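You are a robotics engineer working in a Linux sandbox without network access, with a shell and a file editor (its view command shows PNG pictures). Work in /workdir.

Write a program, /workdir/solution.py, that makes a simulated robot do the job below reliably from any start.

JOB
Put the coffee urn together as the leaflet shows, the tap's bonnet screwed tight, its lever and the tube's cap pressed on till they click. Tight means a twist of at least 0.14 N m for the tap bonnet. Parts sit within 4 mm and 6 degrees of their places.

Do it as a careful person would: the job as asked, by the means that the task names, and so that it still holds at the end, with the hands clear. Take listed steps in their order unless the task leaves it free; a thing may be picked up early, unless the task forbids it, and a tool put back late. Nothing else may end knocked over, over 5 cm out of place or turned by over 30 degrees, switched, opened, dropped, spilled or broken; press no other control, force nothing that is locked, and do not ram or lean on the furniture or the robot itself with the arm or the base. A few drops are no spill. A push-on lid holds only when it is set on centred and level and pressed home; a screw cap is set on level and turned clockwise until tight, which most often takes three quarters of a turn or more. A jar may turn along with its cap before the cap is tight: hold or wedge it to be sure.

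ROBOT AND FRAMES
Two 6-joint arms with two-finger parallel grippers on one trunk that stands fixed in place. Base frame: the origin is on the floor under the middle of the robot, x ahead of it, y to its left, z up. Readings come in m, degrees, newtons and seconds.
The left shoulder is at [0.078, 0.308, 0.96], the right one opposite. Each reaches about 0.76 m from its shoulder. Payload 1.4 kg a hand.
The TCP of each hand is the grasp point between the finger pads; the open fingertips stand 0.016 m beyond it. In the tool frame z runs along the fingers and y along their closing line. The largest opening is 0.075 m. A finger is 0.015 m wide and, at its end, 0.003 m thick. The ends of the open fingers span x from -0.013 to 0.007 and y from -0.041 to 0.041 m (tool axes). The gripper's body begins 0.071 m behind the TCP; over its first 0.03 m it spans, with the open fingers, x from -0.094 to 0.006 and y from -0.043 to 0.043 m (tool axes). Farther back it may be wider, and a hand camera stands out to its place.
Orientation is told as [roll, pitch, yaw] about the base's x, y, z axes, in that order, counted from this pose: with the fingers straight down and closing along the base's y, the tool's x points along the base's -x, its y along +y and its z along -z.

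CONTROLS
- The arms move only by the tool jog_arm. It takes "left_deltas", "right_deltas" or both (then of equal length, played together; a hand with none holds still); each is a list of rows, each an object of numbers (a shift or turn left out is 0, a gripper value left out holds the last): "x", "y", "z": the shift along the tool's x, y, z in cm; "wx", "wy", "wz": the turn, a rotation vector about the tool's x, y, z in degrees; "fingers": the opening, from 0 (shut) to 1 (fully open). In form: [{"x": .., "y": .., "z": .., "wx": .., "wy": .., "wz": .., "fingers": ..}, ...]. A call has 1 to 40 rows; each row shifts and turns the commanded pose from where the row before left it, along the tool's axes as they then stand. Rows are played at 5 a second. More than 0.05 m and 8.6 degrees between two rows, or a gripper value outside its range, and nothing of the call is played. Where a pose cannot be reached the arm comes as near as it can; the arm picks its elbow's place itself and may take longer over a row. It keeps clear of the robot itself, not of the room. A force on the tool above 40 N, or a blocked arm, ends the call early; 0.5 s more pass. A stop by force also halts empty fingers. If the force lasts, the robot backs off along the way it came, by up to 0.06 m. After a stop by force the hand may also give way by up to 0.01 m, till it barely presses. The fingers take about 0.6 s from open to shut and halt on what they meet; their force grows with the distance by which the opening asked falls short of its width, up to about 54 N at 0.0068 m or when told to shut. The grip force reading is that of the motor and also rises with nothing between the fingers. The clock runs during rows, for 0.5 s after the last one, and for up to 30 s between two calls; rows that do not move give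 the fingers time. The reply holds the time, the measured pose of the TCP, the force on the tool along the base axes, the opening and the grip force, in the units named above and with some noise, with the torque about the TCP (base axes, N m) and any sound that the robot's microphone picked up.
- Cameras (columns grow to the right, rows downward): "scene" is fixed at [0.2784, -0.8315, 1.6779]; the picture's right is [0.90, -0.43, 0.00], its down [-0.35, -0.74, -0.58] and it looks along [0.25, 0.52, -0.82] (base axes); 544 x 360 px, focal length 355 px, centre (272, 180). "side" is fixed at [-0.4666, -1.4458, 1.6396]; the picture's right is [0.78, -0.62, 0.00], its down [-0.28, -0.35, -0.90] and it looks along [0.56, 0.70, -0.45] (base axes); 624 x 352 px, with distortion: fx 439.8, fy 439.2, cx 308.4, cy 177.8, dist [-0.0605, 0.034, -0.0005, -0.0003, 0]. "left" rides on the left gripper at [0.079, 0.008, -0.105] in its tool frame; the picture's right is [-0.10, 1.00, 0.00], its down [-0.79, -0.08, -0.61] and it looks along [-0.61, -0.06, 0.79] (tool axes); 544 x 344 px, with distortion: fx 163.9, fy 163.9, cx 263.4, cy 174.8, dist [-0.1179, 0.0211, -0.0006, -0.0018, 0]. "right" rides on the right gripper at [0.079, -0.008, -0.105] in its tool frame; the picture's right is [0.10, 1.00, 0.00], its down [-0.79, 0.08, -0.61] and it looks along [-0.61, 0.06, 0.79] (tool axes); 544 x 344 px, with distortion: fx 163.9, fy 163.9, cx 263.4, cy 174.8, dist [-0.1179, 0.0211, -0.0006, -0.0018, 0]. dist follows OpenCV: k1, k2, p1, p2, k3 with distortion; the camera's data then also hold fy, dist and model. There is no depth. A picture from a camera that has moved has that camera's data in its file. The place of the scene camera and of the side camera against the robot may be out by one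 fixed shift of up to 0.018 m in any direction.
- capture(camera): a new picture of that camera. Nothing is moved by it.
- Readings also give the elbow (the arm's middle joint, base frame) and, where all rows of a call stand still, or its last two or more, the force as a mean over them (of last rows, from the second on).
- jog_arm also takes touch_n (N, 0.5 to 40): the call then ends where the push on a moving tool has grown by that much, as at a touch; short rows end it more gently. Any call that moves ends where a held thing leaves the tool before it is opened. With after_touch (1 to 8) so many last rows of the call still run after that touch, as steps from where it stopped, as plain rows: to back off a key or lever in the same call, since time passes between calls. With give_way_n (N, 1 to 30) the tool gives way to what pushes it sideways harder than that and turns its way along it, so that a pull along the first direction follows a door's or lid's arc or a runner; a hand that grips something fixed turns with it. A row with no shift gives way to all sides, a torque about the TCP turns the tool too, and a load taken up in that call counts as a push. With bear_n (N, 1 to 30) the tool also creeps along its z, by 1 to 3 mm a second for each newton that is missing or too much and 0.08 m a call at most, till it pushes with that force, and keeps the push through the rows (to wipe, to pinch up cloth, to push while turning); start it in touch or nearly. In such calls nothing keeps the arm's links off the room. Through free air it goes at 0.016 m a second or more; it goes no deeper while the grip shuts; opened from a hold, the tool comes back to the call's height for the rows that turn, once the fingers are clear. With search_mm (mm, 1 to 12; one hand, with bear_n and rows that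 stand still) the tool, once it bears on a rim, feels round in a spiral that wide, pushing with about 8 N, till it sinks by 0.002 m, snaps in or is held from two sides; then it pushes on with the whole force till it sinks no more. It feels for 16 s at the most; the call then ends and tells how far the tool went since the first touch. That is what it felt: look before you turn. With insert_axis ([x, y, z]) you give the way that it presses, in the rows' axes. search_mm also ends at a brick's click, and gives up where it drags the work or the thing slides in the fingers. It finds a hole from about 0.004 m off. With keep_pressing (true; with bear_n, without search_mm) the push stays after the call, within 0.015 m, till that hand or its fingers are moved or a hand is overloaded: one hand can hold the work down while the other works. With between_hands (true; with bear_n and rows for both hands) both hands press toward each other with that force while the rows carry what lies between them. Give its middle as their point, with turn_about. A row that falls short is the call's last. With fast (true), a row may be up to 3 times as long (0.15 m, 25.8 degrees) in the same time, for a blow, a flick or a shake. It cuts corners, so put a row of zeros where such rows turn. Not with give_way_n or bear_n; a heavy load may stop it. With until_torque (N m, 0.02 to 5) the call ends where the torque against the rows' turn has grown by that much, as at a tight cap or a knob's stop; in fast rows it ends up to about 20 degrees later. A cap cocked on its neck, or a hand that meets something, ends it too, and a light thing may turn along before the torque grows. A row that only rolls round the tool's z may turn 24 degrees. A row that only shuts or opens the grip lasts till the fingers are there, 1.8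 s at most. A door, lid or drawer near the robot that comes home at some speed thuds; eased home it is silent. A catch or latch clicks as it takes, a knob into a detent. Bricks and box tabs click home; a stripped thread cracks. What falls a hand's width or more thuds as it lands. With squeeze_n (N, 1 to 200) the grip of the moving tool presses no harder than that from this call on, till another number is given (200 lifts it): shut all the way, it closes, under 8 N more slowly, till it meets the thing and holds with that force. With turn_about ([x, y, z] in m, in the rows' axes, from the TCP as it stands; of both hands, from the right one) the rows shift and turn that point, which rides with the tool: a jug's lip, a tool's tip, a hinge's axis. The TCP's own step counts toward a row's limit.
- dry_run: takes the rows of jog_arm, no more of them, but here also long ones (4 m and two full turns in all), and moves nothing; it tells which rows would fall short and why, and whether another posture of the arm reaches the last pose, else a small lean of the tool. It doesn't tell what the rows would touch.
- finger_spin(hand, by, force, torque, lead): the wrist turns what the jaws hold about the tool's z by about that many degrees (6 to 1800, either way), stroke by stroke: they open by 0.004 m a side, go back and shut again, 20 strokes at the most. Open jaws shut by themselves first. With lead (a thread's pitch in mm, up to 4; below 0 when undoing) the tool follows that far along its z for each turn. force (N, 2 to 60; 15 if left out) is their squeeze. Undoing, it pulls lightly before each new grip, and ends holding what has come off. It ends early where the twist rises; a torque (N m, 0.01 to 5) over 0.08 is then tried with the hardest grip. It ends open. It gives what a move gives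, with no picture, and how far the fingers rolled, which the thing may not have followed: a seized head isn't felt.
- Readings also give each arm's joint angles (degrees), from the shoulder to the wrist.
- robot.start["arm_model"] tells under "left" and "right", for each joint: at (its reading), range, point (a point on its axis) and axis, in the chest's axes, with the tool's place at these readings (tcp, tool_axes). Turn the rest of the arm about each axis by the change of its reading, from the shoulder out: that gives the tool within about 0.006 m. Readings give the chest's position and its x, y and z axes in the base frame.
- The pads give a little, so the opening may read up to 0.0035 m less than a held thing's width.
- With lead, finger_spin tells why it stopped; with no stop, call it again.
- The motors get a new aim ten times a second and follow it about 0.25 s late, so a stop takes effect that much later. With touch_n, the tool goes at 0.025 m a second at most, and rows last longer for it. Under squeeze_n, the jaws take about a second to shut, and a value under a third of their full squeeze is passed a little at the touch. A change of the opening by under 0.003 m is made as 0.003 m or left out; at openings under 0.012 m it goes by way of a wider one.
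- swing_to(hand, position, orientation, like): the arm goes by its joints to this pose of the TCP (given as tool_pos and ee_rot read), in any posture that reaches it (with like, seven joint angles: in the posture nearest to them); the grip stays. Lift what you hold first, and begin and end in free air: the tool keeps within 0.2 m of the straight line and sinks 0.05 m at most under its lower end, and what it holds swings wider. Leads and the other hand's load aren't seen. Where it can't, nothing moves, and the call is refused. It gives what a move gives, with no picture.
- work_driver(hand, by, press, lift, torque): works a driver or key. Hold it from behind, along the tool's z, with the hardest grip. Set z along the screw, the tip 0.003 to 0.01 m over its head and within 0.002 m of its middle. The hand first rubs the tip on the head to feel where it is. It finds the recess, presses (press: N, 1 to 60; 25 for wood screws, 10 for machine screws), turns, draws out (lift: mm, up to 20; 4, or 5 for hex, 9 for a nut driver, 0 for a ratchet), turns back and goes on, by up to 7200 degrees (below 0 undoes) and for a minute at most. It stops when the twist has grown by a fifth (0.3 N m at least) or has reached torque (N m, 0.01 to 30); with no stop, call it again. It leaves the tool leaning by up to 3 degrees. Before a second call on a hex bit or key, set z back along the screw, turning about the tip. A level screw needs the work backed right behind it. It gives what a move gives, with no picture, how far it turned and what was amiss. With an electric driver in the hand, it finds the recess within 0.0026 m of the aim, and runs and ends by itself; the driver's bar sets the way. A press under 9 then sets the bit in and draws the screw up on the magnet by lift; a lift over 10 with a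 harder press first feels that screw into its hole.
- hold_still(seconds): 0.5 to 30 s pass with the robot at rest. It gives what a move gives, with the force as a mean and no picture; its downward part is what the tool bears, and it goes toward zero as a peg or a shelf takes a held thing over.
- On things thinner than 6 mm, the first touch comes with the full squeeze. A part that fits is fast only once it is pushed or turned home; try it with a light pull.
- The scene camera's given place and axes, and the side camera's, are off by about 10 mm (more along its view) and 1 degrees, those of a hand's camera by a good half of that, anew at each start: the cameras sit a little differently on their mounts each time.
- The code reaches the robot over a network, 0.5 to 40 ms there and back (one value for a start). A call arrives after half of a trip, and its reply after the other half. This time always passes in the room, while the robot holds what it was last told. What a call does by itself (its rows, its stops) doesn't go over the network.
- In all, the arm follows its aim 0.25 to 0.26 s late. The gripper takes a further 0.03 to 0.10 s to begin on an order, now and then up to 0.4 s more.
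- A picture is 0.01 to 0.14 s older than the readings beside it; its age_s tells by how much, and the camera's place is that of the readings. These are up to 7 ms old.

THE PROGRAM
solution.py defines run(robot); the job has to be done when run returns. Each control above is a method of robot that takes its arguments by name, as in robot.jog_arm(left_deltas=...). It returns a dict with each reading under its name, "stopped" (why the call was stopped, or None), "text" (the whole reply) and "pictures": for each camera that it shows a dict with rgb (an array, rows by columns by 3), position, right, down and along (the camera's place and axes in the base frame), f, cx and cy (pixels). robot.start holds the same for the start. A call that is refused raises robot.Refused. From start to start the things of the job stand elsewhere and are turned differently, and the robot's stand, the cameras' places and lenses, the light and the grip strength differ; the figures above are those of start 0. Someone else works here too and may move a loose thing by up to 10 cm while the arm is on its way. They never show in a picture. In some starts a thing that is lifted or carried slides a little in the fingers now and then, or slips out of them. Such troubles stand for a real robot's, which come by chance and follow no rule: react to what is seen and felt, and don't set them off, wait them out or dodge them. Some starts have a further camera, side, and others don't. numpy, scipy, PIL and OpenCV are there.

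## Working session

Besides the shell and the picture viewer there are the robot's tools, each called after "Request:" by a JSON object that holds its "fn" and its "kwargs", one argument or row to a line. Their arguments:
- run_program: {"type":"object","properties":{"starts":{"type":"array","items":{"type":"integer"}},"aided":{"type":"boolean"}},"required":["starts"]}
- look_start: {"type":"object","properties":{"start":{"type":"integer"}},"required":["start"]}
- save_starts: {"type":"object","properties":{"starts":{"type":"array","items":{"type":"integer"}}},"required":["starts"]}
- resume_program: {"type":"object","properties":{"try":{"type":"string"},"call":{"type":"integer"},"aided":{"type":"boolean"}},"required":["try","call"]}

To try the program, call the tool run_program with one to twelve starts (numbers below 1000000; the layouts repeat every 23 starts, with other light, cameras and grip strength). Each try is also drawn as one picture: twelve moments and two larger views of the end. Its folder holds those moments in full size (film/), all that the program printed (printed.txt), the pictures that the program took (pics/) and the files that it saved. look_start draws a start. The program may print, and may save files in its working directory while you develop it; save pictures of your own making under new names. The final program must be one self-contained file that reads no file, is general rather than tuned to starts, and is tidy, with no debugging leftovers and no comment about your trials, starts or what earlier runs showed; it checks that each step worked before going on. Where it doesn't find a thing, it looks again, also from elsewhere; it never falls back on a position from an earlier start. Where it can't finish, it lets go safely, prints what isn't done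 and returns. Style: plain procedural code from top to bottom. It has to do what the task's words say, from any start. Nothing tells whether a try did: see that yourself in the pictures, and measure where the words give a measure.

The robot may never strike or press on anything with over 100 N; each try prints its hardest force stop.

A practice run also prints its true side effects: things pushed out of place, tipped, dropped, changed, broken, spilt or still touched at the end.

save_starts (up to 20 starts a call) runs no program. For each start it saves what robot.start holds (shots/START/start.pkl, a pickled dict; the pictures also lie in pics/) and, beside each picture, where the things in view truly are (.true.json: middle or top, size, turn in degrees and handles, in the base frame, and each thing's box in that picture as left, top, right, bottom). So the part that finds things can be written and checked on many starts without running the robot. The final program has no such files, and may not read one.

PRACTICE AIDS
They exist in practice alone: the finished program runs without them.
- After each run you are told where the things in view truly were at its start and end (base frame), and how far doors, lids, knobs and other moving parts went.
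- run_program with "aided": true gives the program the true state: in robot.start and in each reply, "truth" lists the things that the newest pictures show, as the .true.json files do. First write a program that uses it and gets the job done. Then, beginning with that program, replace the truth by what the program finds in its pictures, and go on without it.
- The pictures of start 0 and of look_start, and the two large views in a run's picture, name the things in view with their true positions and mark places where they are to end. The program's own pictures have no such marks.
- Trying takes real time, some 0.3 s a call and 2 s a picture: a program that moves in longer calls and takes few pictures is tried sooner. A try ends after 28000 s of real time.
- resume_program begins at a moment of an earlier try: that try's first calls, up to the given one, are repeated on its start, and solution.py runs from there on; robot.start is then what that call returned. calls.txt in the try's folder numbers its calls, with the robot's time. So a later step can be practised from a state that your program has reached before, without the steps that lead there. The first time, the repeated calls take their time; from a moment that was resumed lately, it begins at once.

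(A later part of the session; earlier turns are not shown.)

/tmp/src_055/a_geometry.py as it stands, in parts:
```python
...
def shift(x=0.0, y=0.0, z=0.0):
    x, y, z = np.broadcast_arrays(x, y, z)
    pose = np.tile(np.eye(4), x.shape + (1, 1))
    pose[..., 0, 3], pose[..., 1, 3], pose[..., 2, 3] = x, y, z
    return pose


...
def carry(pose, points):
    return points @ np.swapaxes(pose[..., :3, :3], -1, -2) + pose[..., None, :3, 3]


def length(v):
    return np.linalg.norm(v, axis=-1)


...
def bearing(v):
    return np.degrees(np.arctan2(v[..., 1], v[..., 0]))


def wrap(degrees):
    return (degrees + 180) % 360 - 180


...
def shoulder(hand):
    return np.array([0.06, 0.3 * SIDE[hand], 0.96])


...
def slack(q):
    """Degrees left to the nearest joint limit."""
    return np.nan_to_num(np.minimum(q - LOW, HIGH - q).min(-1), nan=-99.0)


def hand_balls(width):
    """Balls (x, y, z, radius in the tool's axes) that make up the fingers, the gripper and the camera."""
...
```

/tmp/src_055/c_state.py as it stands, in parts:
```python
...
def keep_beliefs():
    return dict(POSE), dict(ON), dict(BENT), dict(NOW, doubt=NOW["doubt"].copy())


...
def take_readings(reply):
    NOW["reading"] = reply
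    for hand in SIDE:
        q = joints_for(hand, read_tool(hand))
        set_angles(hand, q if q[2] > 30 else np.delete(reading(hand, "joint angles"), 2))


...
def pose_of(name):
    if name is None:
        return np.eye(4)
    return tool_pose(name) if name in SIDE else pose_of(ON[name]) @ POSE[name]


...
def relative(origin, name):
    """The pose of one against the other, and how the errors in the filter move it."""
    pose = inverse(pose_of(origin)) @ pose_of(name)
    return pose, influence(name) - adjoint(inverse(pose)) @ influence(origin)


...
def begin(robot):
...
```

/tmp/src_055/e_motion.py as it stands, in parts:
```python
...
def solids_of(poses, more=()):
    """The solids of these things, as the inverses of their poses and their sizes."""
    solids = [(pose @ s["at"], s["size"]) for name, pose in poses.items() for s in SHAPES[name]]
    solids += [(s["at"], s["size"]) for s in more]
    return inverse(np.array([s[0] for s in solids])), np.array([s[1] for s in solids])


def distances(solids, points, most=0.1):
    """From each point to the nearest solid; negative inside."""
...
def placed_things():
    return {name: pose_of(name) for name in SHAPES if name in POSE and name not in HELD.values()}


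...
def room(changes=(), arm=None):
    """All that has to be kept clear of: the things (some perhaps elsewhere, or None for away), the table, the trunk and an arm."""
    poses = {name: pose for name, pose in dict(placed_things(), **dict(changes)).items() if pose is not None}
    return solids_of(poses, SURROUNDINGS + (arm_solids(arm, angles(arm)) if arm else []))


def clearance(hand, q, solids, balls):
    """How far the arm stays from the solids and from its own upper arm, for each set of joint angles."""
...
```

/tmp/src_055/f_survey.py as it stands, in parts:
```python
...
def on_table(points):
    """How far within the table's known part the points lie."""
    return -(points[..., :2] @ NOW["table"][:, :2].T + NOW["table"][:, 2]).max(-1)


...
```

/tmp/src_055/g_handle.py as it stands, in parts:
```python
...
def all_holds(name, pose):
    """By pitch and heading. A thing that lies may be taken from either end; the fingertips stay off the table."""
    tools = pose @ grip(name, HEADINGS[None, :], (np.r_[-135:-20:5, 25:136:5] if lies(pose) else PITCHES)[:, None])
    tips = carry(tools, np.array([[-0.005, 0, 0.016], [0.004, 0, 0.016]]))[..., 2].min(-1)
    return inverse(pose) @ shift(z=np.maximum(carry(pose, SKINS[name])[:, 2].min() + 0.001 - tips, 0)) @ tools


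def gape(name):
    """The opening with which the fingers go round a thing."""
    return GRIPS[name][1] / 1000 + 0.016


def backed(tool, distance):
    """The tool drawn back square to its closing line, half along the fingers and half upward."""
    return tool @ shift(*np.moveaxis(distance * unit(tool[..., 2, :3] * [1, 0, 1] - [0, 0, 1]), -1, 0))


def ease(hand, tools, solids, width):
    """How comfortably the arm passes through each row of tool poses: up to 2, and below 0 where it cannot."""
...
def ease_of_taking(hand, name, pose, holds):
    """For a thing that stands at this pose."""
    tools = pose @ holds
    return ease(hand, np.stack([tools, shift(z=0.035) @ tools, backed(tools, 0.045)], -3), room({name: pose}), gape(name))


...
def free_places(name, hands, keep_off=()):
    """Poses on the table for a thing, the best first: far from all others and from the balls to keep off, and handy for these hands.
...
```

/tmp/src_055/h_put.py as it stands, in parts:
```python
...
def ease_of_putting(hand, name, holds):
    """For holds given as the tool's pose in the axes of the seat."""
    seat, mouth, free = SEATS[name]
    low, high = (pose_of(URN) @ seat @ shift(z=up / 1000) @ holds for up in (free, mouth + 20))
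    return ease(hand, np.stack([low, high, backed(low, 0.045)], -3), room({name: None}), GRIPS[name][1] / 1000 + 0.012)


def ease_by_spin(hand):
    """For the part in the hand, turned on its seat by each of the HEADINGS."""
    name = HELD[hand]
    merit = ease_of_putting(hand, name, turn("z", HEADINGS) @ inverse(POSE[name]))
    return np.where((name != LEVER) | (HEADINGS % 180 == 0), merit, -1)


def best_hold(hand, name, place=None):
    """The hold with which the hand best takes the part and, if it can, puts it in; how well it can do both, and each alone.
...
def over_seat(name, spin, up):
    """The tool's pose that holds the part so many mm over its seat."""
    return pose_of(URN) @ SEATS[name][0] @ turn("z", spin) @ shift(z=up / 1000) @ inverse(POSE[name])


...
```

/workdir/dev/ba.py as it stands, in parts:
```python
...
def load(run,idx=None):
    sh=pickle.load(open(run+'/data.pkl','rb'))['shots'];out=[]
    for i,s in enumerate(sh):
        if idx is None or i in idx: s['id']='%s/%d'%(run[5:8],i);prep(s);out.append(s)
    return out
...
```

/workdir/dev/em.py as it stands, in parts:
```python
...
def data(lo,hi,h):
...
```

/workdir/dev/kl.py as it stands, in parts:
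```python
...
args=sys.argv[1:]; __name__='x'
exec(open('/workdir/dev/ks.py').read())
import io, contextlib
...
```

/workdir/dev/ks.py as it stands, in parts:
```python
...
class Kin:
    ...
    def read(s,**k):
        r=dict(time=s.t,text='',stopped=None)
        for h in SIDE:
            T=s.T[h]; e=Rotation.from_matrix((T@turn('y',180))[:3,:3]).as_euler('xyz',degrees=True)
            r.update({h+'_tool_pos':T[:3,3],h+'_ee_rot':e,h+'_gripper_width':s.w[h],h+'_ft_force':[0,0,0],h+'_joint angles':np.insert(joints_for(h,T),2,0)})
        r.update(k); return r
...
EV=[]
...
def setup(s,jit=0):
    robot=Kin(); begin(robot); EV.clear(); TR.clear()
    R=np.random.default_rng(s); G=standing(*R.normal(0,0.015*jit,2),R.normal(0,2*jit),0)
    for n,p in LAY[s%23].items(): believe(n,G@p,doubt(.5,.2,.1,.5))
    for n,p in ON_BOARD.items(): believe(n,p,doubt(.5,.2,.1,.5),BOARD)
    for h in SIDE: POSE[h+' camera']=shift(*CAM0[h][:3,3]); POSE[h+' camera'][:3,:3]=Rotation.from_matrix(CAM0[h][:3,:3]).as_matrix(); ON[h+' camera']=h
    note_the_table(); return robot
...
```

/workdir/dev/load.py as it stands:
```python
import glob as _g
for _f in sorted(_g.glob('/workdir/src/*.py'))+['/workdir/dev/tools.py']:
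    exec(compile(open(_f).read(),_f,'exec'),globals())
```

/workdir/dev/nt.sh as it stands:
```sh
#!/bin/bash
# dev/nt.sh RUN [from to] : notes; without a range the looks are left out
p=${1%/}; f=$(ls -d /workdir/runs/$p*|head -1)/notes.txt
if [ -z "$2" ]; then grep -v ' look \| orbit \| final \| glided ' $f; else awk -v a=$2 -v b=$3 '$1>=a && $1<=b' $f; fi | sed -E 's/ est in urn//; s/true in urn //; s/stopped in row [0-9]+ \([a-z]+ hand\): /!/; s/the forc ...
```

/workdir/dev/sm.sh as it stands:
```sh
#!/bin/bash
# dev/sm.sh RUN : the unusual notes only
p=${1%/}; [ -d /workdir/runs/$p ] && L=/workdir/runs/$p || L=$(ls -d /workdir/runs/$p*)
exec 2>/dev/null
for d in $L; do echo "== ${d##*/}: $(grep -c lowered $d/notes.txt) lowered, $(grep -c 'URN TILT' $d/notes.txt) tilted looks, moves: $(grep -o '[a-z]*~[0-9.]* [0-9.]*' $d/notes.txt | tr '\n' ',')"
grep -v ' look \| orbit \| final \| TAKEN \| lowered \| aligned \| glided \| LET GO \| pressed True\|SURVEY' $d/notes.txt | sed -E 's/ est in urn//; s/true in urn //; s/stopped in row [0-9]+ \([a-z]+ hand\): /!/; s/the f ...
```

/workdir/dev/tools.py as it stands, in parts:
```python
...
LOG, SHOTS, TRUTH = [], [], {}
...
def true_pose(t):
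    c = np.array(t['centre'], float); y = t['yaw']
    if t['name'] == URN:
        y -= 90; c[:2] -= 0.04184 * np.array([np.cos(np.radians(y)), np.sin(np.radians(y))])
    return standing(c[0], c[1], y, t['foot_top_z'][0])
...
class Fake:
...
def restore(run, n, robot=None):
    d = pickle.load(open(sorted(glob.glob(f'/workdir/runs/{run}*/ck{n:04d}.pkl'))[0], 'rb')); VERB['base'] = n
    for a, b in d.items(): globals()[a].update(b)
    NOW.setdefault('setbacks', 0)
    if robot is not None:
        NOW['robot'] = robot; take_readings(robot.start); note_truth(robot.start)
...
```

```bash
cd /workdir && W=200 dev/sm.sh 056 | cut -c1-260; KIN=1 python3 - <<'E' 2>&1 | cut -c1-900
import sys,glob,pickle,re
exec(open('/workdir/dev/load.py').read())
for run in sorted(glob.glob('/workdir/runs/056_*')):
    d=pickle.load(open(run+'/data.pkl','rb')); last=None; out=[]
    for k,c,a,r in d['log']:
        if 'truth' in r:
            T={x['name']:x for x in (r['truth'] if isinstance(r['truth'],list) else r['truth']['things'])}
            if LEVER in T and URN in T and T[LEVER]['centre'][2]>0.88:
                y=wrap(T[LEVER]['yaw']-T[URN]['yaw'])
                if y!=last: out.append('%d:%.0f'%(k,y)); last=y
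    print(run[-12:],' '.join(out))
E
```

```text
== 056_start120: 17 lowered, 0 tilted looks, moves: bonnet~0.42 0.63,lever~0.83 1.00,urn~0.78 0.81,urn~0.66 0.66,urn~0.54 0.62,urn~0.71 0.75,
59 120s FIND urn [0.594 0.114] -> (([0.592, 0.107, 0.739]), 88) true (([0.596, 0.106, 0.74 ]), 88, 0)
59 120s HAULED left 0.012 planned [0.588 0.104] 89 urn est [0.592 0.107] 88 true [0.596 0.106] 88 tilt 0
139 215s TROUBLE the bonnet is not where it was ['fetch', 'take', 'approach', 'expect', 'lose'] ['F [0.1, 0.4, 0.8] w 58.3 ', 'F [1.3, -0.2, 0.9] w 13.6 '] [('bonnet', [0.502, 0.265, 0.749], 0, 69.0)]
175 292s RECOVER bonnet True 0.97(0.514 0.270 0.749 t0 b-52) others ['0.97(0.514 0.270 0.749 t0 b17)', '0.97(0.514 0.270 0.749 t0 b10)', '0.97(0.514 0.270 0.749 t0 b-53)'] true ([0.518, 0.268, 0.749],
385 592s SEATED False [180.7 -49.6 0.2] stem [28. 178.3 0.4] tilt 0.2 | [27.6 178.6] z [0. 190.] tilt 0 yaw 51
415 631s SEATED False [225.6 -160.9 0.2] basket [-224.5 -10.2 1.1] tilt 0.2 | [-225. -8.3] z [0. 70.] tilt 0 yaw 2
468 689s TROUBLE the basket did not go in [] ['F [2.1, -1.9, -1.4] w 33.9 ', 'F [-2.0, -1.2, -1.1] w 13.6 '] []
472 696s SEATED False [194. -161.5 0.1] basket [-96.9 167.8 0.5] tilt 0.1 | [-95.1 168.3] z [0. 70.] tilt 0 yaw 10
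513 744s SEATED False [450.9 -223. 0.2] spreader plate [-448.6 46.8 1. ] tilt 0.2 | [-448.2 48.9] z [0. 16.] tilt 0 yaw 101
566 810s SEATED False [361.6 -250.9 0.3] urn lid [361.4 -15.8 0.1] tilt 0.3 | [361.6 -15.9] z [0. 48.] tilt 0 yaw -84
599 846s SEATED True [2.2 -0.1 0.2] urn lid [-1.5 1.6 250.9] tilt 0.2 | [-0.2 1.5] z [251. 299.] tilt 0 yaw -116
601 855s END [] real 1884
== 056_start125: 15 lowered, 0 tilted looks, moves: urn~0.65 0.73,urn~0.73 0.81,cap~0.24 0.97,urn~0.68 0.77,urn~0.77 0.80,urn~0.70 0.74,
59 118s FIND urn [0.611 -0.090] -> (([0.618, -0.096, 0.739]), 171) true (([0.625, -0.097, 0.74 ]), 170, 0)
59 118s HAULED left 0.030 planned [0.608 -0.092 ] 172 urn est [0.618 -0.096] 171 true [0.625 -0.097] 170 tilt 0
96 178s FIND urn [0.608 -0.095] -> (([0.608, -0.095, 0.739]), 171) true (([0.616, -0.095, 0.74 ]), 171, 0)
96 178s HAULED left 0.030 planned [0.607 -0.095] 171 urn est [0.608 -0.095] 171 true [0.616 -0.095] 171 tilt 0
365 543s SEATED False [284.2 -49.1 0.1] stem [191.1 210.3 0.9] tilt 0.1 | [188.3 211.7] z [0. 190.] tilt 0 yaw -133
395 579s SEATED False [236.7 -161.1 0.1] basket [5.8 236.1 0.9] tilt 0.1 | [4.3 236.1] z [0. 70.] tilt 0 yaw 102
433 624s SEATED False [455.4 -222.2 0.2] spreader plate [46.1 453.6 1.8] tilt 0.2 | [42. 453.9] z [0. 16.] tilt 0 yaw -84
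443 638s TROUBLE the right hand was stopped: !the held thing left the tool; the commanded pose is now the measured one ['fetch', 'take', 'glide'] ['F [0.9, 0.4, 0.5] w 36.0 stopped in row 4 (right han
445 640s TROUBLE the spreader plate has slipped out of the right hand ['check_hold'] ['F [-0.1, 0.2, -0.4] w 36.0 ', 'F [0.9, -0.4, -1.1] w 47.9 '] [('spreader plate', [0.492, -0.533, 0.748], 0, 175.0
475 695s RECOVER spreader plate True 0.94(0.487 -0.533 0.748 t0 b10) others ['0.96(0.487 -0.533 0.748 t0 b14)', '0.96(0.487 -0.533 0.748 t0 b13)', '0.96(0.486 -0.533 0.748 t0 b17)'] true ([0.492, -0.5
475 695s SEATED False [455.1 -222.6 0.1] spreader plate [49. 452.8 1.4] tilt 0.1 | [46.3 452.7] z [0. 16.] tilt 0 yaw -85
507 733s SEATED False [345.6 -250.9 0.2] urn lid [-50.8 -341.3 0.1] tilt 0.2 | [-48.3 -340.8] z [0. 48.] tilt 0 yaw -12
546 790s FIND urn [0.574 -0.222] -> (([0.591, -0.224, 0.739]), 165) true (([0.597, -0.225, 0.74 ]), 164, 0)
546 790s HAULED right 0.012 planned [0.578 -0.228] 171 urn est [0.591 -0.224] 165 true [0.597 -0.225] 164 tilt 0
583 847s FIND urn [0.540 -0.152] -> (([0.576, -0.113, 0.739]), -126) true (([0.582, -0.115, 0.74 ]), -126, 0)
583 847s HAULED left 0.012 planned [0.537 -0.152] -147 urn est [0.576 -0.113] -126 true [0.582 -0.115] -126 tilt 0
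624 910s FIND urn [0.470 -0.108] -> (([0.476, -0.111, 0.739]), -76) true (([0.484, -0.113, 0.74 ]), -77, 0)
624 910s HAULED left 0.012 planned [0.472 -0.135] -83 urn est [0.476 -0.111] -76 true [0.484 -0.113] -77 tilt 0
656 950s SEATED True [1.1 -0.5 0.1] urn lid [-0.9 0.6 250.5] tilt 0.1 | [-2.3 -0.1] z [251. 299.] tilt 0 yaw -161
658 958s END [] real 2111
== 056_start127: 16 lowered, 0 tilted looks, moves: stem~0.56 0.67,urn~0.83 0.89,urn~0.74 0.80,urn~0.79 0.80,urn~0.76 0.85,urn~0.65 0.74,stem~0.50 0.67,urn~0.63 0.73,urn~0.70 0.78,urn~0.65 0.74,urn~0.59 0.64,urn~0.61 0.72,
32 77s TROUBLE the stem has slipped out of the right hand ['bring_urn_near', 'set_aside', 'take', 'check_hold'] ['F [-0.3, 0.1, -1.2] w 14.5 ', 'F [1.2, 0.4, -1.6] w 26.0 '] [('stem', [0.481, -0.019, 
63 135s RECOVER stem True 0.86(0.478 -0.024 0.835 t0 b40) others ['0.89(0.480 -0.020 0.835 t0 b14)', '0.88(0.478 -0.024 0.835 t0 b25)', '0.88(0.478 -0.024 0.835 t0 b24)'] true ([0.481, -0.019, 0.835],
120 220s FIND urn [0.647 0.083] -> (([0.660, 0.082, 0.739]), -140) true (([0.665, 0.085, 0.74 ]), -140, 0)
120 220s HAULED right 0.030 planned [0.645 0.079 ] -135 urn est [0.660 0.082] -140 true [0.665 0.085] -140 tilt 0
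158 282s FIND urn [0.546 -0.016] -> (([0.531, 0.008, 0.739]), -134) true (([0.536, 0.012, 0.74 ]), -134, 0)
158 282s HAULED right 0.030 planned [0.536 -0.013] -145 urn est [0.531 0.008] -134 true [0.536 0.012] -134 tilt 0
432 680s SEATED False [413.1 -48.4 0.2] stem [187.2 368.4 1.6] tilt 0.2 | [184. 368.4] z [0. 190.] tilt 0 yaw -88
475 733s SEATED False [265.4 -160.5 0.3] basket [42.2 262.6 1.5] tilt 0.3 | [39.7 262.3] z [0. 70.] tilt 0 yaw -55
514 779s SEATED False [313.2 -222.7 0.3] spreader plate [237.2 205. 1.3] tilt 0.3 | [234.9 207.2] z [0. 16.] tilt 0 yaw -116
548 817s SEATED False [553.4 -250.5 0.3] urn lid [-500.6 -238.7 0.5] tilt 0.3 | [-498.4 -244.7] z [0. 48.] tilt 0 yaw -133
581 854s SEATED True [0.9 0. 0.1] urn lid [-0.4 -0.8 251. ] tilt 0.1 | [-2. -1.4] z [251. 299.] tilt 0 yaw 172
583 863s END [] real 1836
== 056_start128: 16 lowered, 0 tilted looks, moves: urn~0.77 0.78,urn~0.68 0.80,urn~0.75 0.81,urn~0.63 0.74,urn~0.61 0.68,urn~0.78 0.87,tube~0.60 0.70,urn~0.69 0.72,basket~0.81 0.80,urn~0.62 0.66,plate~0.81 0.94,plate~0.44 0.86,
25 68s TROUBLE the urn is not where it was ['bring_urn_near', 'haul', 'approach', 'expect', 'lose'] ['F [-0.4, -1.9, -1.0] w 28.0 ', 'F [-0.5, 0.3, 0.1] w 14.0 '] [('urn', [0.649, 0.577, 0.87], 0, 143
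46 98s FIND urn [0.520 0.519] -> (([0.607, 0.550, 0.739]), 53) true (([0.623, 0.543, 0.74 ]), 53, 0)
83 154s FIND urn [0.533 0.488] -> (([0.518, 0.499, 0.739]), 126) true (([0.533 , 0.493, 0.74 ]), 125, 0)
83 154s HAULED left 0.012 planned [0.524 0.482] 120 urn est [0.518 0.499] 126 true [0.533 0.493] 125 tilt 0
287 447s TROUBLE the lever did not go in [] ['F [0.5, 1.8, -0.2] w 35.8 ', 'F [1.0, 1.1, -0.8] w 14.0 '] []
402 588s SEATED False [211.2 -50.3 0.4] stem [-13.9 210.4 -0.3] tilt 0.4 | [-13.8 209.9] z [0. 190.] tilt 0 yaw -158
431 625s SEATED False [297.1 -161.6 0.3] basket [-229.8 186.9 0.4] tilt 0.3 | [-231.3 188.8] z [0. 70.] tilt 0 yaw -86
468 664s SEATED False [492.3 -222.8 0.3] spreader plate [-471.5 142.6 1.2] tilt 0.3 | [-471.1 144.3] z [0. 16.] tilt 0 yaw 147
501 701s SEATED False [342.3 -251.8 0.5] urn lid [342.1 -9.8 -0.8] tilt 0.5 | [341.5 -9.6] z [0. 48.] tilt 0 yaw -164
533 734s SEATED True [0.4 -0.2 0.3] urn lid [-0.4 0.2 250.8] tilt 0.3 | [-0.4 -1. ] z [251. 299.] tilt 0 yaw 161
534 737s END [] real 1578
056_start120 284:177 286:-180 298:-179
056_start125 252:9 254:0 260:-1 263:0 272:-1 352:0 522:1 556:0 557:1 602:2
056_start127 332:-10 334:0 346:1
056_start128 262:4 264:-1 303:8 305:-1
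```

```bash
cd /workdir && W=190 dev/nt.sh 056_start128 250 300; echo; W=190 dev/nt.sh 056_start120 415 470 | grep -v glided
```

```text
250 404s look right !urn 0.72/57/0 basket 0.96/52/0 plate 1.00/52/0 
254 413s look left lever 0.81/42/2 board 0.90/88/4 !tube 0.23/225/1 cap 1.00/35/7 lid 0.97/86/1 
256 415s look left lever 0.80/66/0 board 0.97/73/0 !tube 0.48/230/2 cap 0.94/52/0 lid 1.00/44/1 
261 420s look left lever 1.00/10/0 board 0.98/59/15 !tube 0.41/237/14 cap 0.98/53/12 lid 1.00/40/3 | held err [15.4 -1.2 -0.3] tilt est 0.7 true 1
261 420s TAKEN left pitch 10  lever [211.5 325.7 55.3] tilt 0.6 | [205.2 327.5] z [56. 108.] tilt 1 yaw 94 F [-0.3, 0.0, -1.5] w 19.8 
263 425s look left urn~0.63 0.74/174/4 lever 1.00/10/0 bonnet 0.88/33/1 lid 0.91/107/21 | held err [14.4 -2.3 -2.6] tilt est 9.9 true 9
265 427s look left lever 1.00/10/0 !urn 0.19/80/2 !bonnet 0.33/54/11 !lid 0.18/115/1 | held err [7.4 -5.4 -2.5] tilt est 0.3 true 1
266 429s glided -0.1 0.1 -1.0
267 429s look left lever 0.90/10/0 !urn 0.39/77/11 bonnet 0.64/45/24 lid 0.75/118/17 | held err [13.2 -4.8 -0.9] tilt est 0.7 true 1
269 430s look left lever 0.90/10/0 urn~0.61 0.68/100/3 bonnet 0.84/49/5 lid 0.56/115/10 | held err [11.7 -5.2 -0.9] tilt est 0.5 true 1
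271 431s look left lever 1.00/10/0 !urn 0.43/103/7 bonnet 0.83/47/0 lid 0.87/115/6 | held err [12.9 -4.7 -0.6] tilt est 0.7 true 1
273 433s look left lever 1.00/10/0 urn 0.68/99/1 bonnet 0.83/48/2 lid 0.90/115/3 | held err [12.6 -5.1 -0.4] tilt est 0.7 true 1
275 434s look left lever 1.00/10/0 urn 0.74/100/1 bonnet 0.83/48/2 lid 0.95/115/1 | held err [12.8 -5.2 -0.5] tilt est 0.7 true 1
277 435s look left lever 1.00/10/0 urn 0.75/101/1 bonnet 0.83/48/2 lid 0.97/115/1 | held err [13.2 -5.4 -0.1] tilt est 0.7 true 1
281 441s look left lever 1.00/10/0 lid 0.96/84/1 | held err [19.2 -0.4 -0.3] tilt est 0.4 true 1
284 445s lowered left 2.2  lever [373.8 175.4 -1. ] tilt 0.3 | [371.7 169.5] z [0. 52.] tilt 1 yaw 23 F [-0.3, -0.4, 1.8] w 19.8 !
286 447s LET GO  lever [373.8 175.4 -1. ] tilt 0.3 | [371.4 170.8] z [0. 52.] tilt 0 yaw 23
287 447s look left lever 0.85/66/0 lid 0.99/78/1 
287 447s TROUBLE the  lever did not go in [] ['F [0.5, 1.8, -0.2] w 35.8 ', 'F [1.0, 1.1, -0.8] w 14.0 '] []
290 455s look left urn 0.81/247/5 bonnet 0.76/21/1 stem 0.96/104/1 basket 0.93/71/1 plate 1.00/53/1 lid 0.98/51/0 
291 455s look right !urn 0.75/57/0 basket 0.94/52/0 plate 1.00/52/0 
295 462s look left lever 0.88/42/2 urn 0.73/104/1 bonnet 0.64/28/0 lid 0.97/96/0 
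297 464s look left lever 0.92/65/1 urn 0.67/66/1 bonnet 0.80/30/3 lid 0.96/70/1 

415 631s look right urn 0.79/213/0 board 1.00/34/1 tube 1.00/23/0 cap 1.00/14/0 basket 0.97/61/0 plate 1.00/65/0 lid 0.95/39/0 
415 631s SEATED False [225.6 -160.9 0.2]  basket [-224.5 -10.2 1.1] tilt 0.2 | [-225. -8.3] z [0. 70.] tilt 0 yaw 2
420 639s look left basket 0.86/190/4 !urn 0.65/20/0 plate 0.94/84/1 
422 641s look left basket 0.89/192/3 !urn 0.47/19/5 plate 0.92/84/0 
427 646s look left basket 0.88/84/3 !urn 0.25/16/3 plate 0.85/79/3 | held err [2.7 -1.6 -1.9] tilt est 1.5 true 2
427 646s TAKEN left pitch 50  basket [-223.2 -6.1 28.6] tilt 1.4 | [-223.2 -4.3] z [24. 99.] tilt 2 yaw 1 F [-0.3, -1.3, -2.1] w 16.9 
431 658s look right urn 0.88/162/1 board 1.00/42/1 tube 0.78/32/0 !cap 0.44/25/0 basket 0.91/95/0 
432 658s look left basket 0.96/83/0 !urn 0.54/52/6 | held err [3.4 -4.5 -0.8] tilt est 0.3 true 1
433 658s look right urn 0.85/162/2 basket 0.89/95/4 board 1.00/42/1 tube 0.78/32/0 !cap 0.52/25/0 
435 660s look left basket 0.96/83/0 urn 0.72/68/3 lever 1.00/11/1 | held err [2.5 -1.7 -1.1] tilt est 0.6 true 0
436 660s look right urn 0.87/162/0 basket 0.86/94/1 board 1.00/42/0 tube 0.78/32/0 cap 0.56/25/0 
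438 662s look left basket 0.94/83/0 !urn 0.75/51/2 | held err [2.8 -1.9 -0.1] tilt est 0.3 true 0
439 662s look right urn 0.88/162/0 basket 0.89/95/0 board 1.00/42/0 tube 0.81/31/1 cap 0.58/26/0 
441 663s look left basket 0.95/83/0 urn 0.73/70/2 lever 1.00/11/0 cap 1.00/8/0 | held err [2.2 -2.3 -0.9] tilt est 0.8 true 1
442 663s look right urn 0.90/162/0 basket 0.86/95/1 board 1.00/42/0 tube 0.78/32/0 cap 0.58/26/0 
444 665s look left basket 0.94/83/0 !urn 0.53/53/2 | held err [2.1 -2.4 -0.1] tilt est 0.4 true 0
445 665s look right urn 0.88/162/0 basket 0.83/95/1 board 1.00/42/0 tube 0.84/31/1 cap 0.58/26/0 
447 666s look left basket 0.96/83/0 urn 0.70/66/4 lever 1.00/12/0 | held err [2.5 -3.1 -1.3] tilt est 0.7 true 1
448 666s look right urn 0.88/162/0 basket 0.92/95/3 board 1.00/42/0 tube 0.78/32/0 !cap 0.54/26/0 
450 668s look left basket 0.96/83/0 !urn 0.53/51/3 | held err [1.9 -2.7 -0.2] tilt est 0.2 true 0
451 668s look right urn 0.88/162/0 basket 0.77/94/3 board 1.00/42/0 tube 0.81/31/1 !cap 0.54/26/0 
453 669s look left basket 0.94/83/0 !urn 0.60/55/3 | held err [2.5 -3. -1.4] tilt est 0.6 true 0
454 669s look right urn 0.88/161/0 basket 0.89/95/2 board 1.00/42/0 tube 0.81/31/0 !cap 0.54/26/0 
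456 670s look left basket 0.95/83/0 !urn 0.57/51/2 | held err [2.3 -3.4 -0.4] tilt est 0.2 true 0
457 670s look right urn 0.88/161/0 basket 0.89/95/0 board 1.00/42/0 tube 0.81/31/0 !cap 0.54/26/0 
462 683s look left basket 0.81/83/0 urn 0.61/119/2 tube 0.76/149/2 bonnet 0.67/9/2 plate 0.71/31/1 | held err [2. -2. -1.7] tilt est 0.6 true 1
465 687s lowered left 2.3  basket [-98.5 165.6 0.9] tilt 0.9 | [-95.1 168.3] z [0. 70.] tilt 0 yaw 10 F [-1.5, 0.8, 2.1] w 16.9 
467 689s LET GO  basket [-98.5 165.6 0.9] tilt 0.9 | [-95.1 168.3] z [0. 70.] tilt 0 yaw 10
468 689s look left basket 0.90/192/1 !urn 0.52/141/6 lever 1.00/11/1 !tube 0.54/168/2 bonnet 0.80/15/1 cap 0.86/14/2 plate 0.75/63/1 
468 689s TROUBLE the  basket did not go in [] ['F [2.1, -1.9, -1.4] w 33.9 ', 'F [-2.0, -1.2, -1.1] w 13.6 '] []
```

```bash
cd /workdir && cat > dev/at.py <<'E'
import os; os.environ['KIN']='1'
exec(open('/workdir/dev/load.py').read())
_D={}
def at(run,n):
    "the beliefs as they were at the picture of call n"
    if run not in _D: _D.clear(); _D[run]=pickle.load(open(f'/workdir/runs/{run}/data.pkl','rb'))
    d=_D[run]; begin(Fake(d['start'])); ck=[int(f[-8:-4]) for f in sorted(glob.glob(f'/workdir/runs/{run}/ck*.pkl'))]; restore(run,([c for c in ck if c<=n] or ck)[-1])
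    s=[s for s in d['shots'] if s['n']<=n][-1]
    for store,k in ((POSE,'pose'),(ON,'on'),(BENT,'bent'),(HELD,'held'),(TRUTH,'truth')): store.clear(); store.update(s[k])
    for h in SIDE: NOW.pop(h,None)
    take_readings(s['read']); return s
def parts_of_ease(hand,tools,solids,width):
    q=aim(hand,tools); balls=hand_balls(width); far=length(balls[:,:3])>0.045+width/4
    return 'joints %.0f(%d) body %s tips %s'%(slack(q).min(),np.nan_to_num(np.minimum(q-LOW,HIGH-q)).min(0).argmin(),np.round(1000*clearance(hand,q,solids,balls[far]),1),np.round(1000*clearance(hand,q,solids,balls[~far]),1))
E
cat > /tmp/e.py <<'E'
exec(open('/workdir/dev/at.py').read())
for run,ns in (('056_start128',(263,265,267,273)),('056_start120',(431,432,435,438,444))):
  for n in ns:
    at(run,n); hand=list(HELD)[0]; name=HELD[hand]; m=ease_by_spin(hand); print(run,n,name,{int(h):round(x,2) for h,x in zip(HEADINGS,m) if x>0})
    spin=10*round(bearing(relative(URN,name)[0][:,0])/10) if n!=ns[0] else HEADINGS[m.argmax()]
    seat,mouth,free=SEATS[name]; low,high=over_seat(name,spin,free),over_seat(name,spin,mouth+20)
    print('   ',spin,parts_of_ease(hand,np.stack([low,high,backed(low,.045)]),room({name:None}),GRIPS[name][1]/1000+.012))
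at('056_start125',507); print(POSE[URN][:2,3],bearing(POSE[URN][:,0]),POSE[LID][:2,3])
for h in SIDE: print(h,{k:round(v,2) for k,v in best_hold(h,LID).items() if k!='hold'},length(POSE[URN][:2,3]-shoulder(h)[:2]))
print(len(free_places(LID,['left','right'])))
E
python3 /tmp/e.py 2>&1 | cut -c1-220
```

```text
056_start128 263 tap lever {180: np.float64(1.4)}
    180.0 joints 11(3) body [26.9 27.1 24.2] tips [ 8.7 28.  38.9]
056_start128 265 tap lever {180: np.float64(1.25)}
    180 joints 7(2) body [26.8 27.  24.1] tips [ 8.8 28.1 38.8]
056_start128 267 tap lever {180: np.float64(1.22)}
    -180 joints 7(2) body [27.  27.1 24.1] tips [ 8.9 28.2 38.9]
056_start128 273 tap lever {}
    -180 joints -99(1) body [   27.3    27.2 -1000. ] tips [    9.4    28.5 -1000. ]
056_start120 431 coffee basket {310: np.float64(1.12)}
    310.0 joints 24(2) body [ 4.6 60.  38.6] tips [10.  60.  25.4]
056_start120 432 coffee basket {310: np.float64(1.11)}
    -50 joints 24(2) body [ 4.6 60.  38.7] tips [10.  60.  25.4]
056_start120 435 coffee basket {310: np.float64(1.1)}
    -50 joints 24(2) body [ 4.5 60.  38.6] tips [10.  60.  25.3]
056_start120 438 coffee basket {}
    -50 joints 25(2) body [ 4.  60.  38.2] tips [ 9.9 60.  25.2]
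056_start120 444 coffee basket {}
    -50 joints 24(2) body [ 3.9 60.  38.2] tips [10.  60.  25.2]
[ 0.6093 -0.0945] 170.616646245991 [0.715  0.2339]
left {'both': np.float64(-0.98), 'taking': np.float64(2.0), 'putting': np.float64(1.88)} 0.6762808230303973
right {'both': np.float64(-1.01), 'taking': np.float64(-1.0), 'putting': np.float64(2.0)} 0.5864280383744854
0
```

```bash
cd /workdir && cat > dev/moves.py <<'E'
import sys,glob,pickle,re,os
os.environ['KIN']='1'
exec(open('/workdir/dev/load.py').read())
tot=0
for run in sorted(glob.glob('/workdir/runs/0[2-9]*')):
    if not os.path.exists(run+'/data.pkl') or run.split('/')[-1][:3] in('050','051','052','053'): continue
    d=pickle.load(open(run+'/data.pkl','rb')); T={}; 
    if len(d['log'])<300: continue
    tot+=1; R={}
    for k,c,a,r in d['log']:
        if 'left_tool_pos' in r: R0,R=R,r
        if 'truth' in r and R:
            for x in (r['truth'] if isinstance(r['truth'],list) else r['truth']['things']):
                n=x['name']
                if n in T:
                    p,q=np.array(T[n]['centre']),np.array(x['centre']); far=min(length(q-R[h+'_tool_pos']) for h in SIDE)
                    if length(p-q)>0.012 and abs(p[2]-q[2])<0.003 and x['foot_top_z'][0]<0.765 and not(n==URN and any(R[h+'_gripper_force']>10 for h in SIDE)) and length(p-q)<.12:
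                        others={m:true_pose(t) for m,t in T.items() if m!=n and m in SHAPES and not (n==BOARD and m in ON_BOARD)}
                        g=distances(solids_of(others),carry(true_pose(x),SKINS[n])).min() if n in SKINS else -1
                        print(run.split('/')[-1],k,n,p[:2],'->',q[:2],'%.0f mm'%(1000*length(p-q)),'gap %.0f'%(1000*g),'reach %.2f->%.2f'%tuple(min(length(v[:2]-shoulder(h)[:2]) for h in SIDE) for v in(p,q)),'yaw %.0f'%wrap(x['yaw']-T[n]['yaw']))
                T[n]=x
print(tot,'runs')
E
timeout 560 python3 dev/moves.py 2>&1 | cut -c1-160 | head -70; W=200 dev/nt.sh 056_start127 18 33
```

```text
044_start11 51 coffee urn [ 0.616 -0.117] -> [ 0.578 -0.112] 38 mm gap 79 reach 0.59->0.55 yaw -6
044_start11 345 tube cap [ 0.88  -0.108] -> [ 0.92  -0.087] 45 mm gap 100 reach 0.84->0.89 yaw -2
044_start6 180 tap bonnet [ 0.457 -0.364] -> [ 0.527 -0.403] 80 mm gap 38 reach 0.40->0.48 yaw 4
044_start6 182 tap bonnet [ 0.527 -0.403] -> [ 0.541 -0.411] 16 mm gap 33 reach 0.48->0.49 yaw -1
045_start18 35 coffee urn [0.533 0.045] -> [0.51  0.041] 23 mm gap 66 reach 0.54->0.52 yaw -1
045_start18 381 tube cap [ 0.391 -0.045] -> [0.362 0.005] 58 mm gap 23 reach 0.42->0.42 yaw 5
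045_start8 183 tap bonnet [0.43  0.358] -> [0.452 0.283] 78 mm gap 54 reach 0.37->0.39 yaw 0
045_start8 421 sight tube [0.385 0.126] -> [0.374 0.148] 25 mm gap 5 reach 0.37->0.35 yaw 11
046_start0 56 coffee urn [ 0.552 -0.123] -> [ 0.619 -0.193] 97 mm gap 21 reach 0.52->0.57 yaw -3
046_start13 471 spreader plate [0.684 0.025] -> [0.699 0.02 ] 16 mm gap 100 reach 0.68->0.70 yaw 9
046_start3 392 spreader plate [ 0.437 -0.515] -> [ 0.374 -0.494] 66 mm gap 100 reach 0.43->0.37 yaw 0
047_start21 300 tube cap [ 0.373 -0.11 ] -> [ 0.34  -0.161] 61 mm gap 71 reach 0.37->0.31 yaw 0
048_start18 146 tap bonnet [0.496 0.377] -> [0.531 0.418] 54 mm gap 71 reach 0.44->0.49 yaw -5
048_start18 351 tap plunger [0.492 0.254] -> [0.511 0.258] 19 mm gap 80 reach 0.43->0.45 yaw 140
048_start3 308 tube cap [ 0.481 -0.175] -> [ 0.501 -0.205] 36 mm gap 29 reach 0.44->0.45 yaw -8
048_start3 444 tap spring [0.451 0.198] -> [0.429 0.207] 24 mm gap 3 reach 0.40->0.38 yaw 2
048_start30 35 tap plunger [0.517 0.323] -> [0.523 0.304] 20 mm gap 40 reach 0.46->0.46 yaw -151
048_start30 236 tap bonnet [0.516 0.149] -> [0.483 0.077] 79 mm gap 50 reach 0.48->0.48 yaw 4
048_start30 372 tap plunger [0.523 0.304] -> [0.483 0.415] 118 mm gap 34 reach 0.46->0.44 yaw -40
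048_start30 373 tap plunger [0.483 0.415] -> [0.556 0.481] 98 mm gap -1 reach 0.44->0.53 yaw -97
048_start5 63 coffee urn [0.585 0.142] -> [0.62  0.205] 72 mm gap 52 reach 0.55->0.57 yaw 1
048_start7 76 sight tube [ 1.027 -0.842] -> [ 1.071 -0.877] 56 mm gap 100 reach 1.11->1.16 yaw 19
048_start7 354 tube cap [0.245 1.879] -> [0.236 1.899] 22 mm gap 100 reach 1.59->1.61 yaw -180
048_start8 173 spreader plate [ 0.461 -0.361] -> [ 0.512 -0.391] 59 mm gap 100 reach 0.41->0.46 yaw 0
054_start106 89 coffee urn [0.678 0.117] -> [0.669 0.088] 30 mm gap 80 reach 0.64->0.64 yaw 3
054_start106 124 coffee urn [ 0.617 -0.017] -> [ 0.584 -0.044] 43 mm gap 22 reach 0.62->0.58 yaw -14
054_start112 369 tube cap [ 0.478 -0.204] -> [ 0.513 -0.296] 98 mm gap 28 reach 0.43->0.45 yaw -1
054_start115 469 spreader plate [ 0.523 -0.587] -> [ 0.534 -0.637] 51 mm gap 100 reach 0.54->0.58 yaw 0
056_start120 138 tap bonnet [0.43  0.252] -> [0.495 0.264] 66 mm gap 73 reach 0.37->0.44 yaw -9
056_start120 140 tap bonnet [0.502 0.265] -> [0.518 0.268] 16 mm gap 65 reach 0.44->0.46 yaw 0
056_start128 24 coffee urn [0.56  0.549] -> [0.649 0.577] 93 mm gap 100 reach 0.56->0.65 yaw -2
58 runs
20 60s look left urn 0.90/144/1 board 1.00/63/0 plunger 0.71/28/0 spring 0.86/14/0 lever 0.96/25/1 tube 1.00/53/0 bonnet 1.00/20/0 cap 1.00/14/2 stem 0.97/75/0 basket 0.81/47/0 plate 1.00/47/1 lid 1.0
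21 60s look right urn 0.74/182/1 board 1.00/39/0 plunger 0.67/21/1 spring 0.86/14/0 lever 1.00/25/0 tube 1.00/35/0 bonnet 1.00/13/0 cap 1.00/17/0 stem 0.86/76/0 basket 0.86/57/0 plate 1.00/67/0 lid 0.
25 69s look right stem 1.00/33/1 urn 0.87/186/1 board 1.00/20/1 plunger 0.80/25/0 spring 0.73/11/0 lever 0.94/17/0 tube 1.00/45/1 bonnet 1.00/13/0 lid 0.94/47/0 
27 71s look right stem~0.56 0.67/81/1 urn 0.81/232/7 board 1.00/59/0 plunger 0.80/25/0 !spring 0.50/14/1 lever 0.81/26/0 tube 0.99/69/0 bonnet 0.82/11/0 basket 0.89/18/7 lid 0.93/54/0 
32 77s LET GO  stem [328.6 -38.3 1.5] tilt 0.2 | [315. -37.4] z [0. 190.] tilt 0 yaw -25
32 77s TROUBLE the  stem has slipped out of the right hand ['bring_urn_near', 'set_aside', 'take', 'check_hold'] ['F [-0.3, 0.1, -1.2] w 14.5 ', 'F [1.2, 0.4, -1.6] w 26.0 '] [(' stem', [0.481, -0.019
```

```bash
cd /workdir && grep -n "stem~" runs/05[46]*/notes.txt | sed -E 's/(stem~[^ ]* [^ ]*).*/\1/' | cut -c1-150; cat dev/dbg.py; python3 dev/dbg.py 056_start127 "25,27" "(120,0,420,300)" 2 0.8
```

```text
runs/056_start127/notes.txt:5:27 71s look right stem~0.56 0.67/81/1
runs/056_start127/notes.txt:181:446 704s look right stem~0.50 0.67/15/0{fw
# python3 dev/dbg.py RUN calls [x0,y0,x1,y1 in 1x px] [cols] [scale] [raw: 0 overlay,1 raw,2 both]
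import sys,glob,cv2,numpy as np
sys.path.insert(0,'/workdir/dev');from mont import mont
run=sorted(glob.glob('/workdir/runs/'+sys.argv[1]+'*'))[0];F=sorted(glob.glob(run+'/dbg/*.png'));N=[int(f[-8:-4]) for f in F]
want=set(eval('np.r_[%s]'%sys.argv[2]).tolist());c=eval(sys.argv[3]) if len(sys.argv)>3 else (170,60,370,220)
cols=int(sys.argv[4]) if len(sys.argv)>4 else 4;sc=float(sys.argv[5]) if len(sys.argv)>5 else 1;raw=int(sys.argv[6]) if len(sys.argv)>6 else 0
ims=[];L=[]
for f,n in zip(F,N):
    if n in want:
        im=cv2.imread(f)[...,::-1];h=im.shape[0]//2
        for k in ([0,1] if raw==2 else [raw]): ims.append(im[k*h:(k+1)*h][2*c[1]:2*c[3],2*c[0]:2*c[2]]);L.append(n)
mont(ims,'/workdir/pics/a.png',cols,sc,L)
```

View /workdir/pics/a.png

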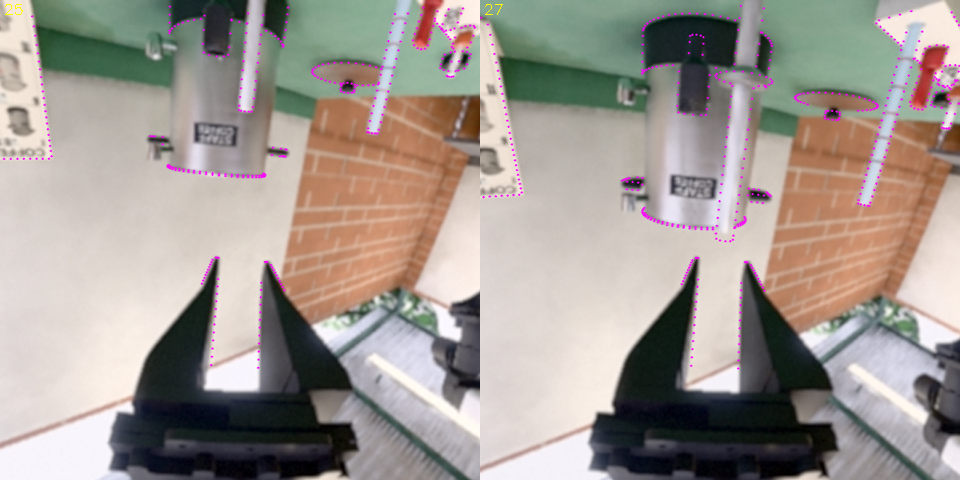

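```bash
cd /workdir && cat > dev/kmv.py <<'E'
# how often a moved part cannot be taken, and why
import sys,collections
args=sys.argv[1:]; __name__='x'
exec(open('/workdir/dev/ks.py').read())
R=np.random.default_rng(5); C=collections.Counter(); _fetch=fetch; CASES=[]
def moved(name):
    P=pose_of(name)
    while True:
        a,r=R.uniform(0,2*np.pi),R.uniform(0.03,0.1); Q=shift(r*np.cos(a),r*np.sin(a))@P
        if distances(solids_of({o:p for o,p in placed_things().items() if o!=name}),carry(Q,SKINS[name])).min()>0.018 and on_table(Q[:3,3])>-0.03: return Q
def fetch(name):
    if ON[name] is None:
        P=POSE[name]
        for k in range(int(args[1])):
            POSE[name]=P; POSE[name]=Q=moved(name); H=all_holds(name,Q); C[name,'all']+=1
            if max(ease_of_taking(h,name,Q,H).max() for h in SIDE)<0.5:
                why=[]
                for o in [o for o in placed_things() if o!=name and ON[o] is None]:
                    S=room({m:None for m in POSE if m in SHAPES and (m==o or ON[m]==o)}); T=Q@H
                    if max(ease(h,np.stack([T,shift(z=.035)@T,backed(T,.045)],-3),S,gape(name)).max() for h in SIDE)>0.5: why.append(o.split()[-1])
                C[name,' '.join(why) or 'reach']+=1; CASES.append((s,name,why,keep_beliefs()))
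                CASES[-1][-1][3].pop('robot')
        POSE[name]=P
    _fetch(name)
for s in eval(args[0]):
    begin=_begin; robot=setup(s,1); begin=lambda r:None
    try: run(robot)
    except Exception as e: print(s,repr(e))
pickle.dump((C,CASES),open('/tmp/mv_%s.pkl'%args[2],'wb'))
E
export OMP_NUM_THREADS=1 OPENBLAS_NUM_THREADS=1; (timeout 560 python3 dev/kmv.py "range(0,23,2)" 25 a 2>&1 | grep -v together | tail -5) & (timeout 560 python3 dev/kmv.py "range(1,23,2)" 25 b 2>&1 | grep -v together| tail -5); wait; python3 -c "
import pickle
C=pickle.load(open('/tmp/mv_a.pkl','rb'))[0]+pickle.load(open('/tmp/mv_b.pkl','rb'))[0]
for k in sorted(C): print(k,C[k])"
```

```text
Setback: the tap lever cannot be taken so that it goes in
13 Trouble('the tap lever cannot be taken so that it goes in')
('coffee basket', 'all') 550
('coffee basket', 'reach') 3
('pump stem', 'all') 550
('pump stem', 'urn') 2
('spreader plate', 'all') 550
('tap bonnet', 'all') 575
('tap bonnet', 'urn') 4
('tap bonnet', 'urn board') 7
('tube cap', 'all') 550
('tube cap', 'urn') 7
('tube cap', 'urn basket') 3
('tube cap', 'urn board') 1
('tube cap', 'urn stem') 3
('tube cap', 'urn stem basket') 1
('urn lid', 'all') 550
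('urn lid', 'reach') 67
```

```bash
cd /workdir && cat > /tmp/l13.py <<'E'
import sys
__name__='x'
exec(open('/workdir/dev/ks.py').read())
_fetch=fetch
def fetch(name):
    if name==LEVER:
        for hand in ['left']:
            pose=pose_of(LEVER);holds=all_holds(LEVER,pose)
            taking,putting=ease_of_taking(hand,LEVER,pose,holds),ease_of_putting(hand,LEVER,holds)
            putting=np.maximum(putting,np.roll(putting,18,1)); taking=np.maximum(taking,np.roll(taking,18,1))
            def rng(m): return ' '.join('%5s'%('%d-%d'%(PITCHES[m[:,k]>0].min(),PITCHES[m[:,k]>0].max()) if (m[:,k]>0).any() else '.') for k in range(18))
            print('take',rng(taking)); print('put ',rng(putting))
    _fetch(name)
print('    ',' '.join('%5d'%(10*k-90) for k in range(18)))
for s in (13,36,59,82,105,128,151,174):
    begin=_begin; robot=setup(s,1); begin=lambda r:None
    try: run(robot)
    except Exception as e: print(s,repr(e))
    print(s,' '.join(EV).replace('. ',''))
E
OMP_NUM_THREADS=1 timeout 500 python3 /tmp/l13.py 2>&1 | cut -c1-330
```

```text
       -90   -80   -70   -60   -50   -40   -30   -20   -10     0    10    20    30    40    50    60    70    80
take     .     .     .     .     .     .     .     .     .     .     .     .     .     .     .     .     .     .
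put      .     .     . 40-65 25-80 20-80 20-80 20-80 15-80 15-80 15-80 15-65 15-50     .     .     .     .     .
Setback: the tap lever cannot be taken so that it goes in
13 Trouble('the tap lever cannot be taken so that it goes in')
13 L:urn48 (handle 0.54 0.44 111) L:plun30 L:spri35 L:bonn45 L:urn57 (handle 0.53 0.42 126) L:urn69 (handle 0.53 0.40 143) L:urn48 (handle 0.54 0.39 158)
take     .     .     .     .     .     .     .     .     .     .     . 10-10  0-10  0-40  0-45  0-52  0-25   0-5
put      .     .     . 35-60 25-80 20-80 15-80 15-80 15-80 15-80 15-80 15-65 15-50     .     .     .     .     .
The urn is put together.
36 L:urn71 (handle 0.52 0.45 112) L:plun30 L:spri35 L:bonn45 L:leve0 (down 0.16 0.70) L:leve30 L:tube40 L:cap30 L:stem30 L:bask35 L:plat45 L:lid40
take  0-15  0-10   0-5   0-0   0-0   0-0   0-0     .     .     .     . 10-10  0-10  0-10  0-45  0-52  0-60  0-35
put  20-40 20-65 25-80 25-80 25-80 20-80  5-80  5-80  5-80  5-80  5-80  5-65  5-50   0-5     .     .     . 20-20
The urn is put together.
59 L:urn44 (handle 0.48 0.53 107) L:urn20 (handle 0.49 0.50 139) L:plun30 L:spri10 L:bonn30 L:leve5 L:tube45 L:cap30 L:stem30 L:bask35 L:plat40 L:lid40
take  0-10   0-5   0-0     .     .     .     .     .     .     .     . 10-10  0-40  0-45  0-55 45-60  0-60  0-25
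put      .     .     . 30-80 25-80 20-80 20-80 20-80 15-80 15-80 15-80 15-65 15-50     .     .     .     .     .
The urn is put together.
82 L:urn28 (handle 0.53 0.50 121) L:plun30 L:spri35 L:bonn45 L:leve0 (down 0.16 0.72) L:leve30 L:tube50 L:cap30 L:stem30 L:bask40 L:plat52 L:lid40
take  0-15   0-5   0-0   0-0     .     .   0-0     .     .     .     . 10-10  0-10  0-40  0-45  0-55  0-60  0-30
put  20-55 20-70 25-80 25-80 25-80 20-80  0-80  0-80  0-80  0-80  0-80  0-65  0-15   0-5     .     .     . 20-30
The urn is put together.
105 L:urn71 (handle 0.48 0.53 105) L:urn45 (handle 0.49 0.50 143) L:plun30 L:spri10 L:bonn30 L:leve5 L:tube45 L:cap30 L:stem35 L:bask40 L:plat45 L:lid40
take     .     .     .     .     .     .     .     .     .     .     .     .   0-0  0-45 45-52     .     .     .
put      .     .     . 25-75 25-80 20-80 15-80 15-80 15-80 15-80 15-80 15-65 15-50     .     .     .     .     .
The urn is put together.
128 L:urn48 (handle 0.54 0.42 112) L:plun30 L:spri30 L:bonn45 L:leve0 (down 0.20 0.68) L:leve30 L:tube40 L:cap30 L:stem30 L:bask40 L:plat52 L:lid40
take     .     .     .     .     .     .     .     .     .     .     . 10-10  0-10  0-40  0-45     .   0-0     .
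put      .     .     . 30-57 25-80 20-80 15-80 15-80 15-80 15-80 15-80 15-65 15-50     .     .     .     .     .
Setback: the sight tube cannot be taken so that it goes in
151 Trouble('the sight tube cannot be taken so that it goes in')
151 L:urn28 (handle 0.52 0.43 109) L:plun30 L:spri35 L:bonn45 L:leve0 (down 0.16 0.68) L:leve30
take   0-5     .     .     .     .     .     .     .     .     .     . 10-10  0-40  0-45  0-55 45-60  0-60  0-15
put  20-35 20-65 25-80 25-80 25-80 20-80  5-80  5-80  5-80  5-80  5-80  5-65  5-50   5-5     .     .     .     .
The urn is put together.
174 L:urn28 (handle 0.52 0.48 95) L:urn20 (handle 0.53 0.45 131) L:plun25 L:spri35 L:bonn30 L:leve5 L:tube45 L:cap30 L:stem30 L:bask40 L:plat52 L:lid40
```

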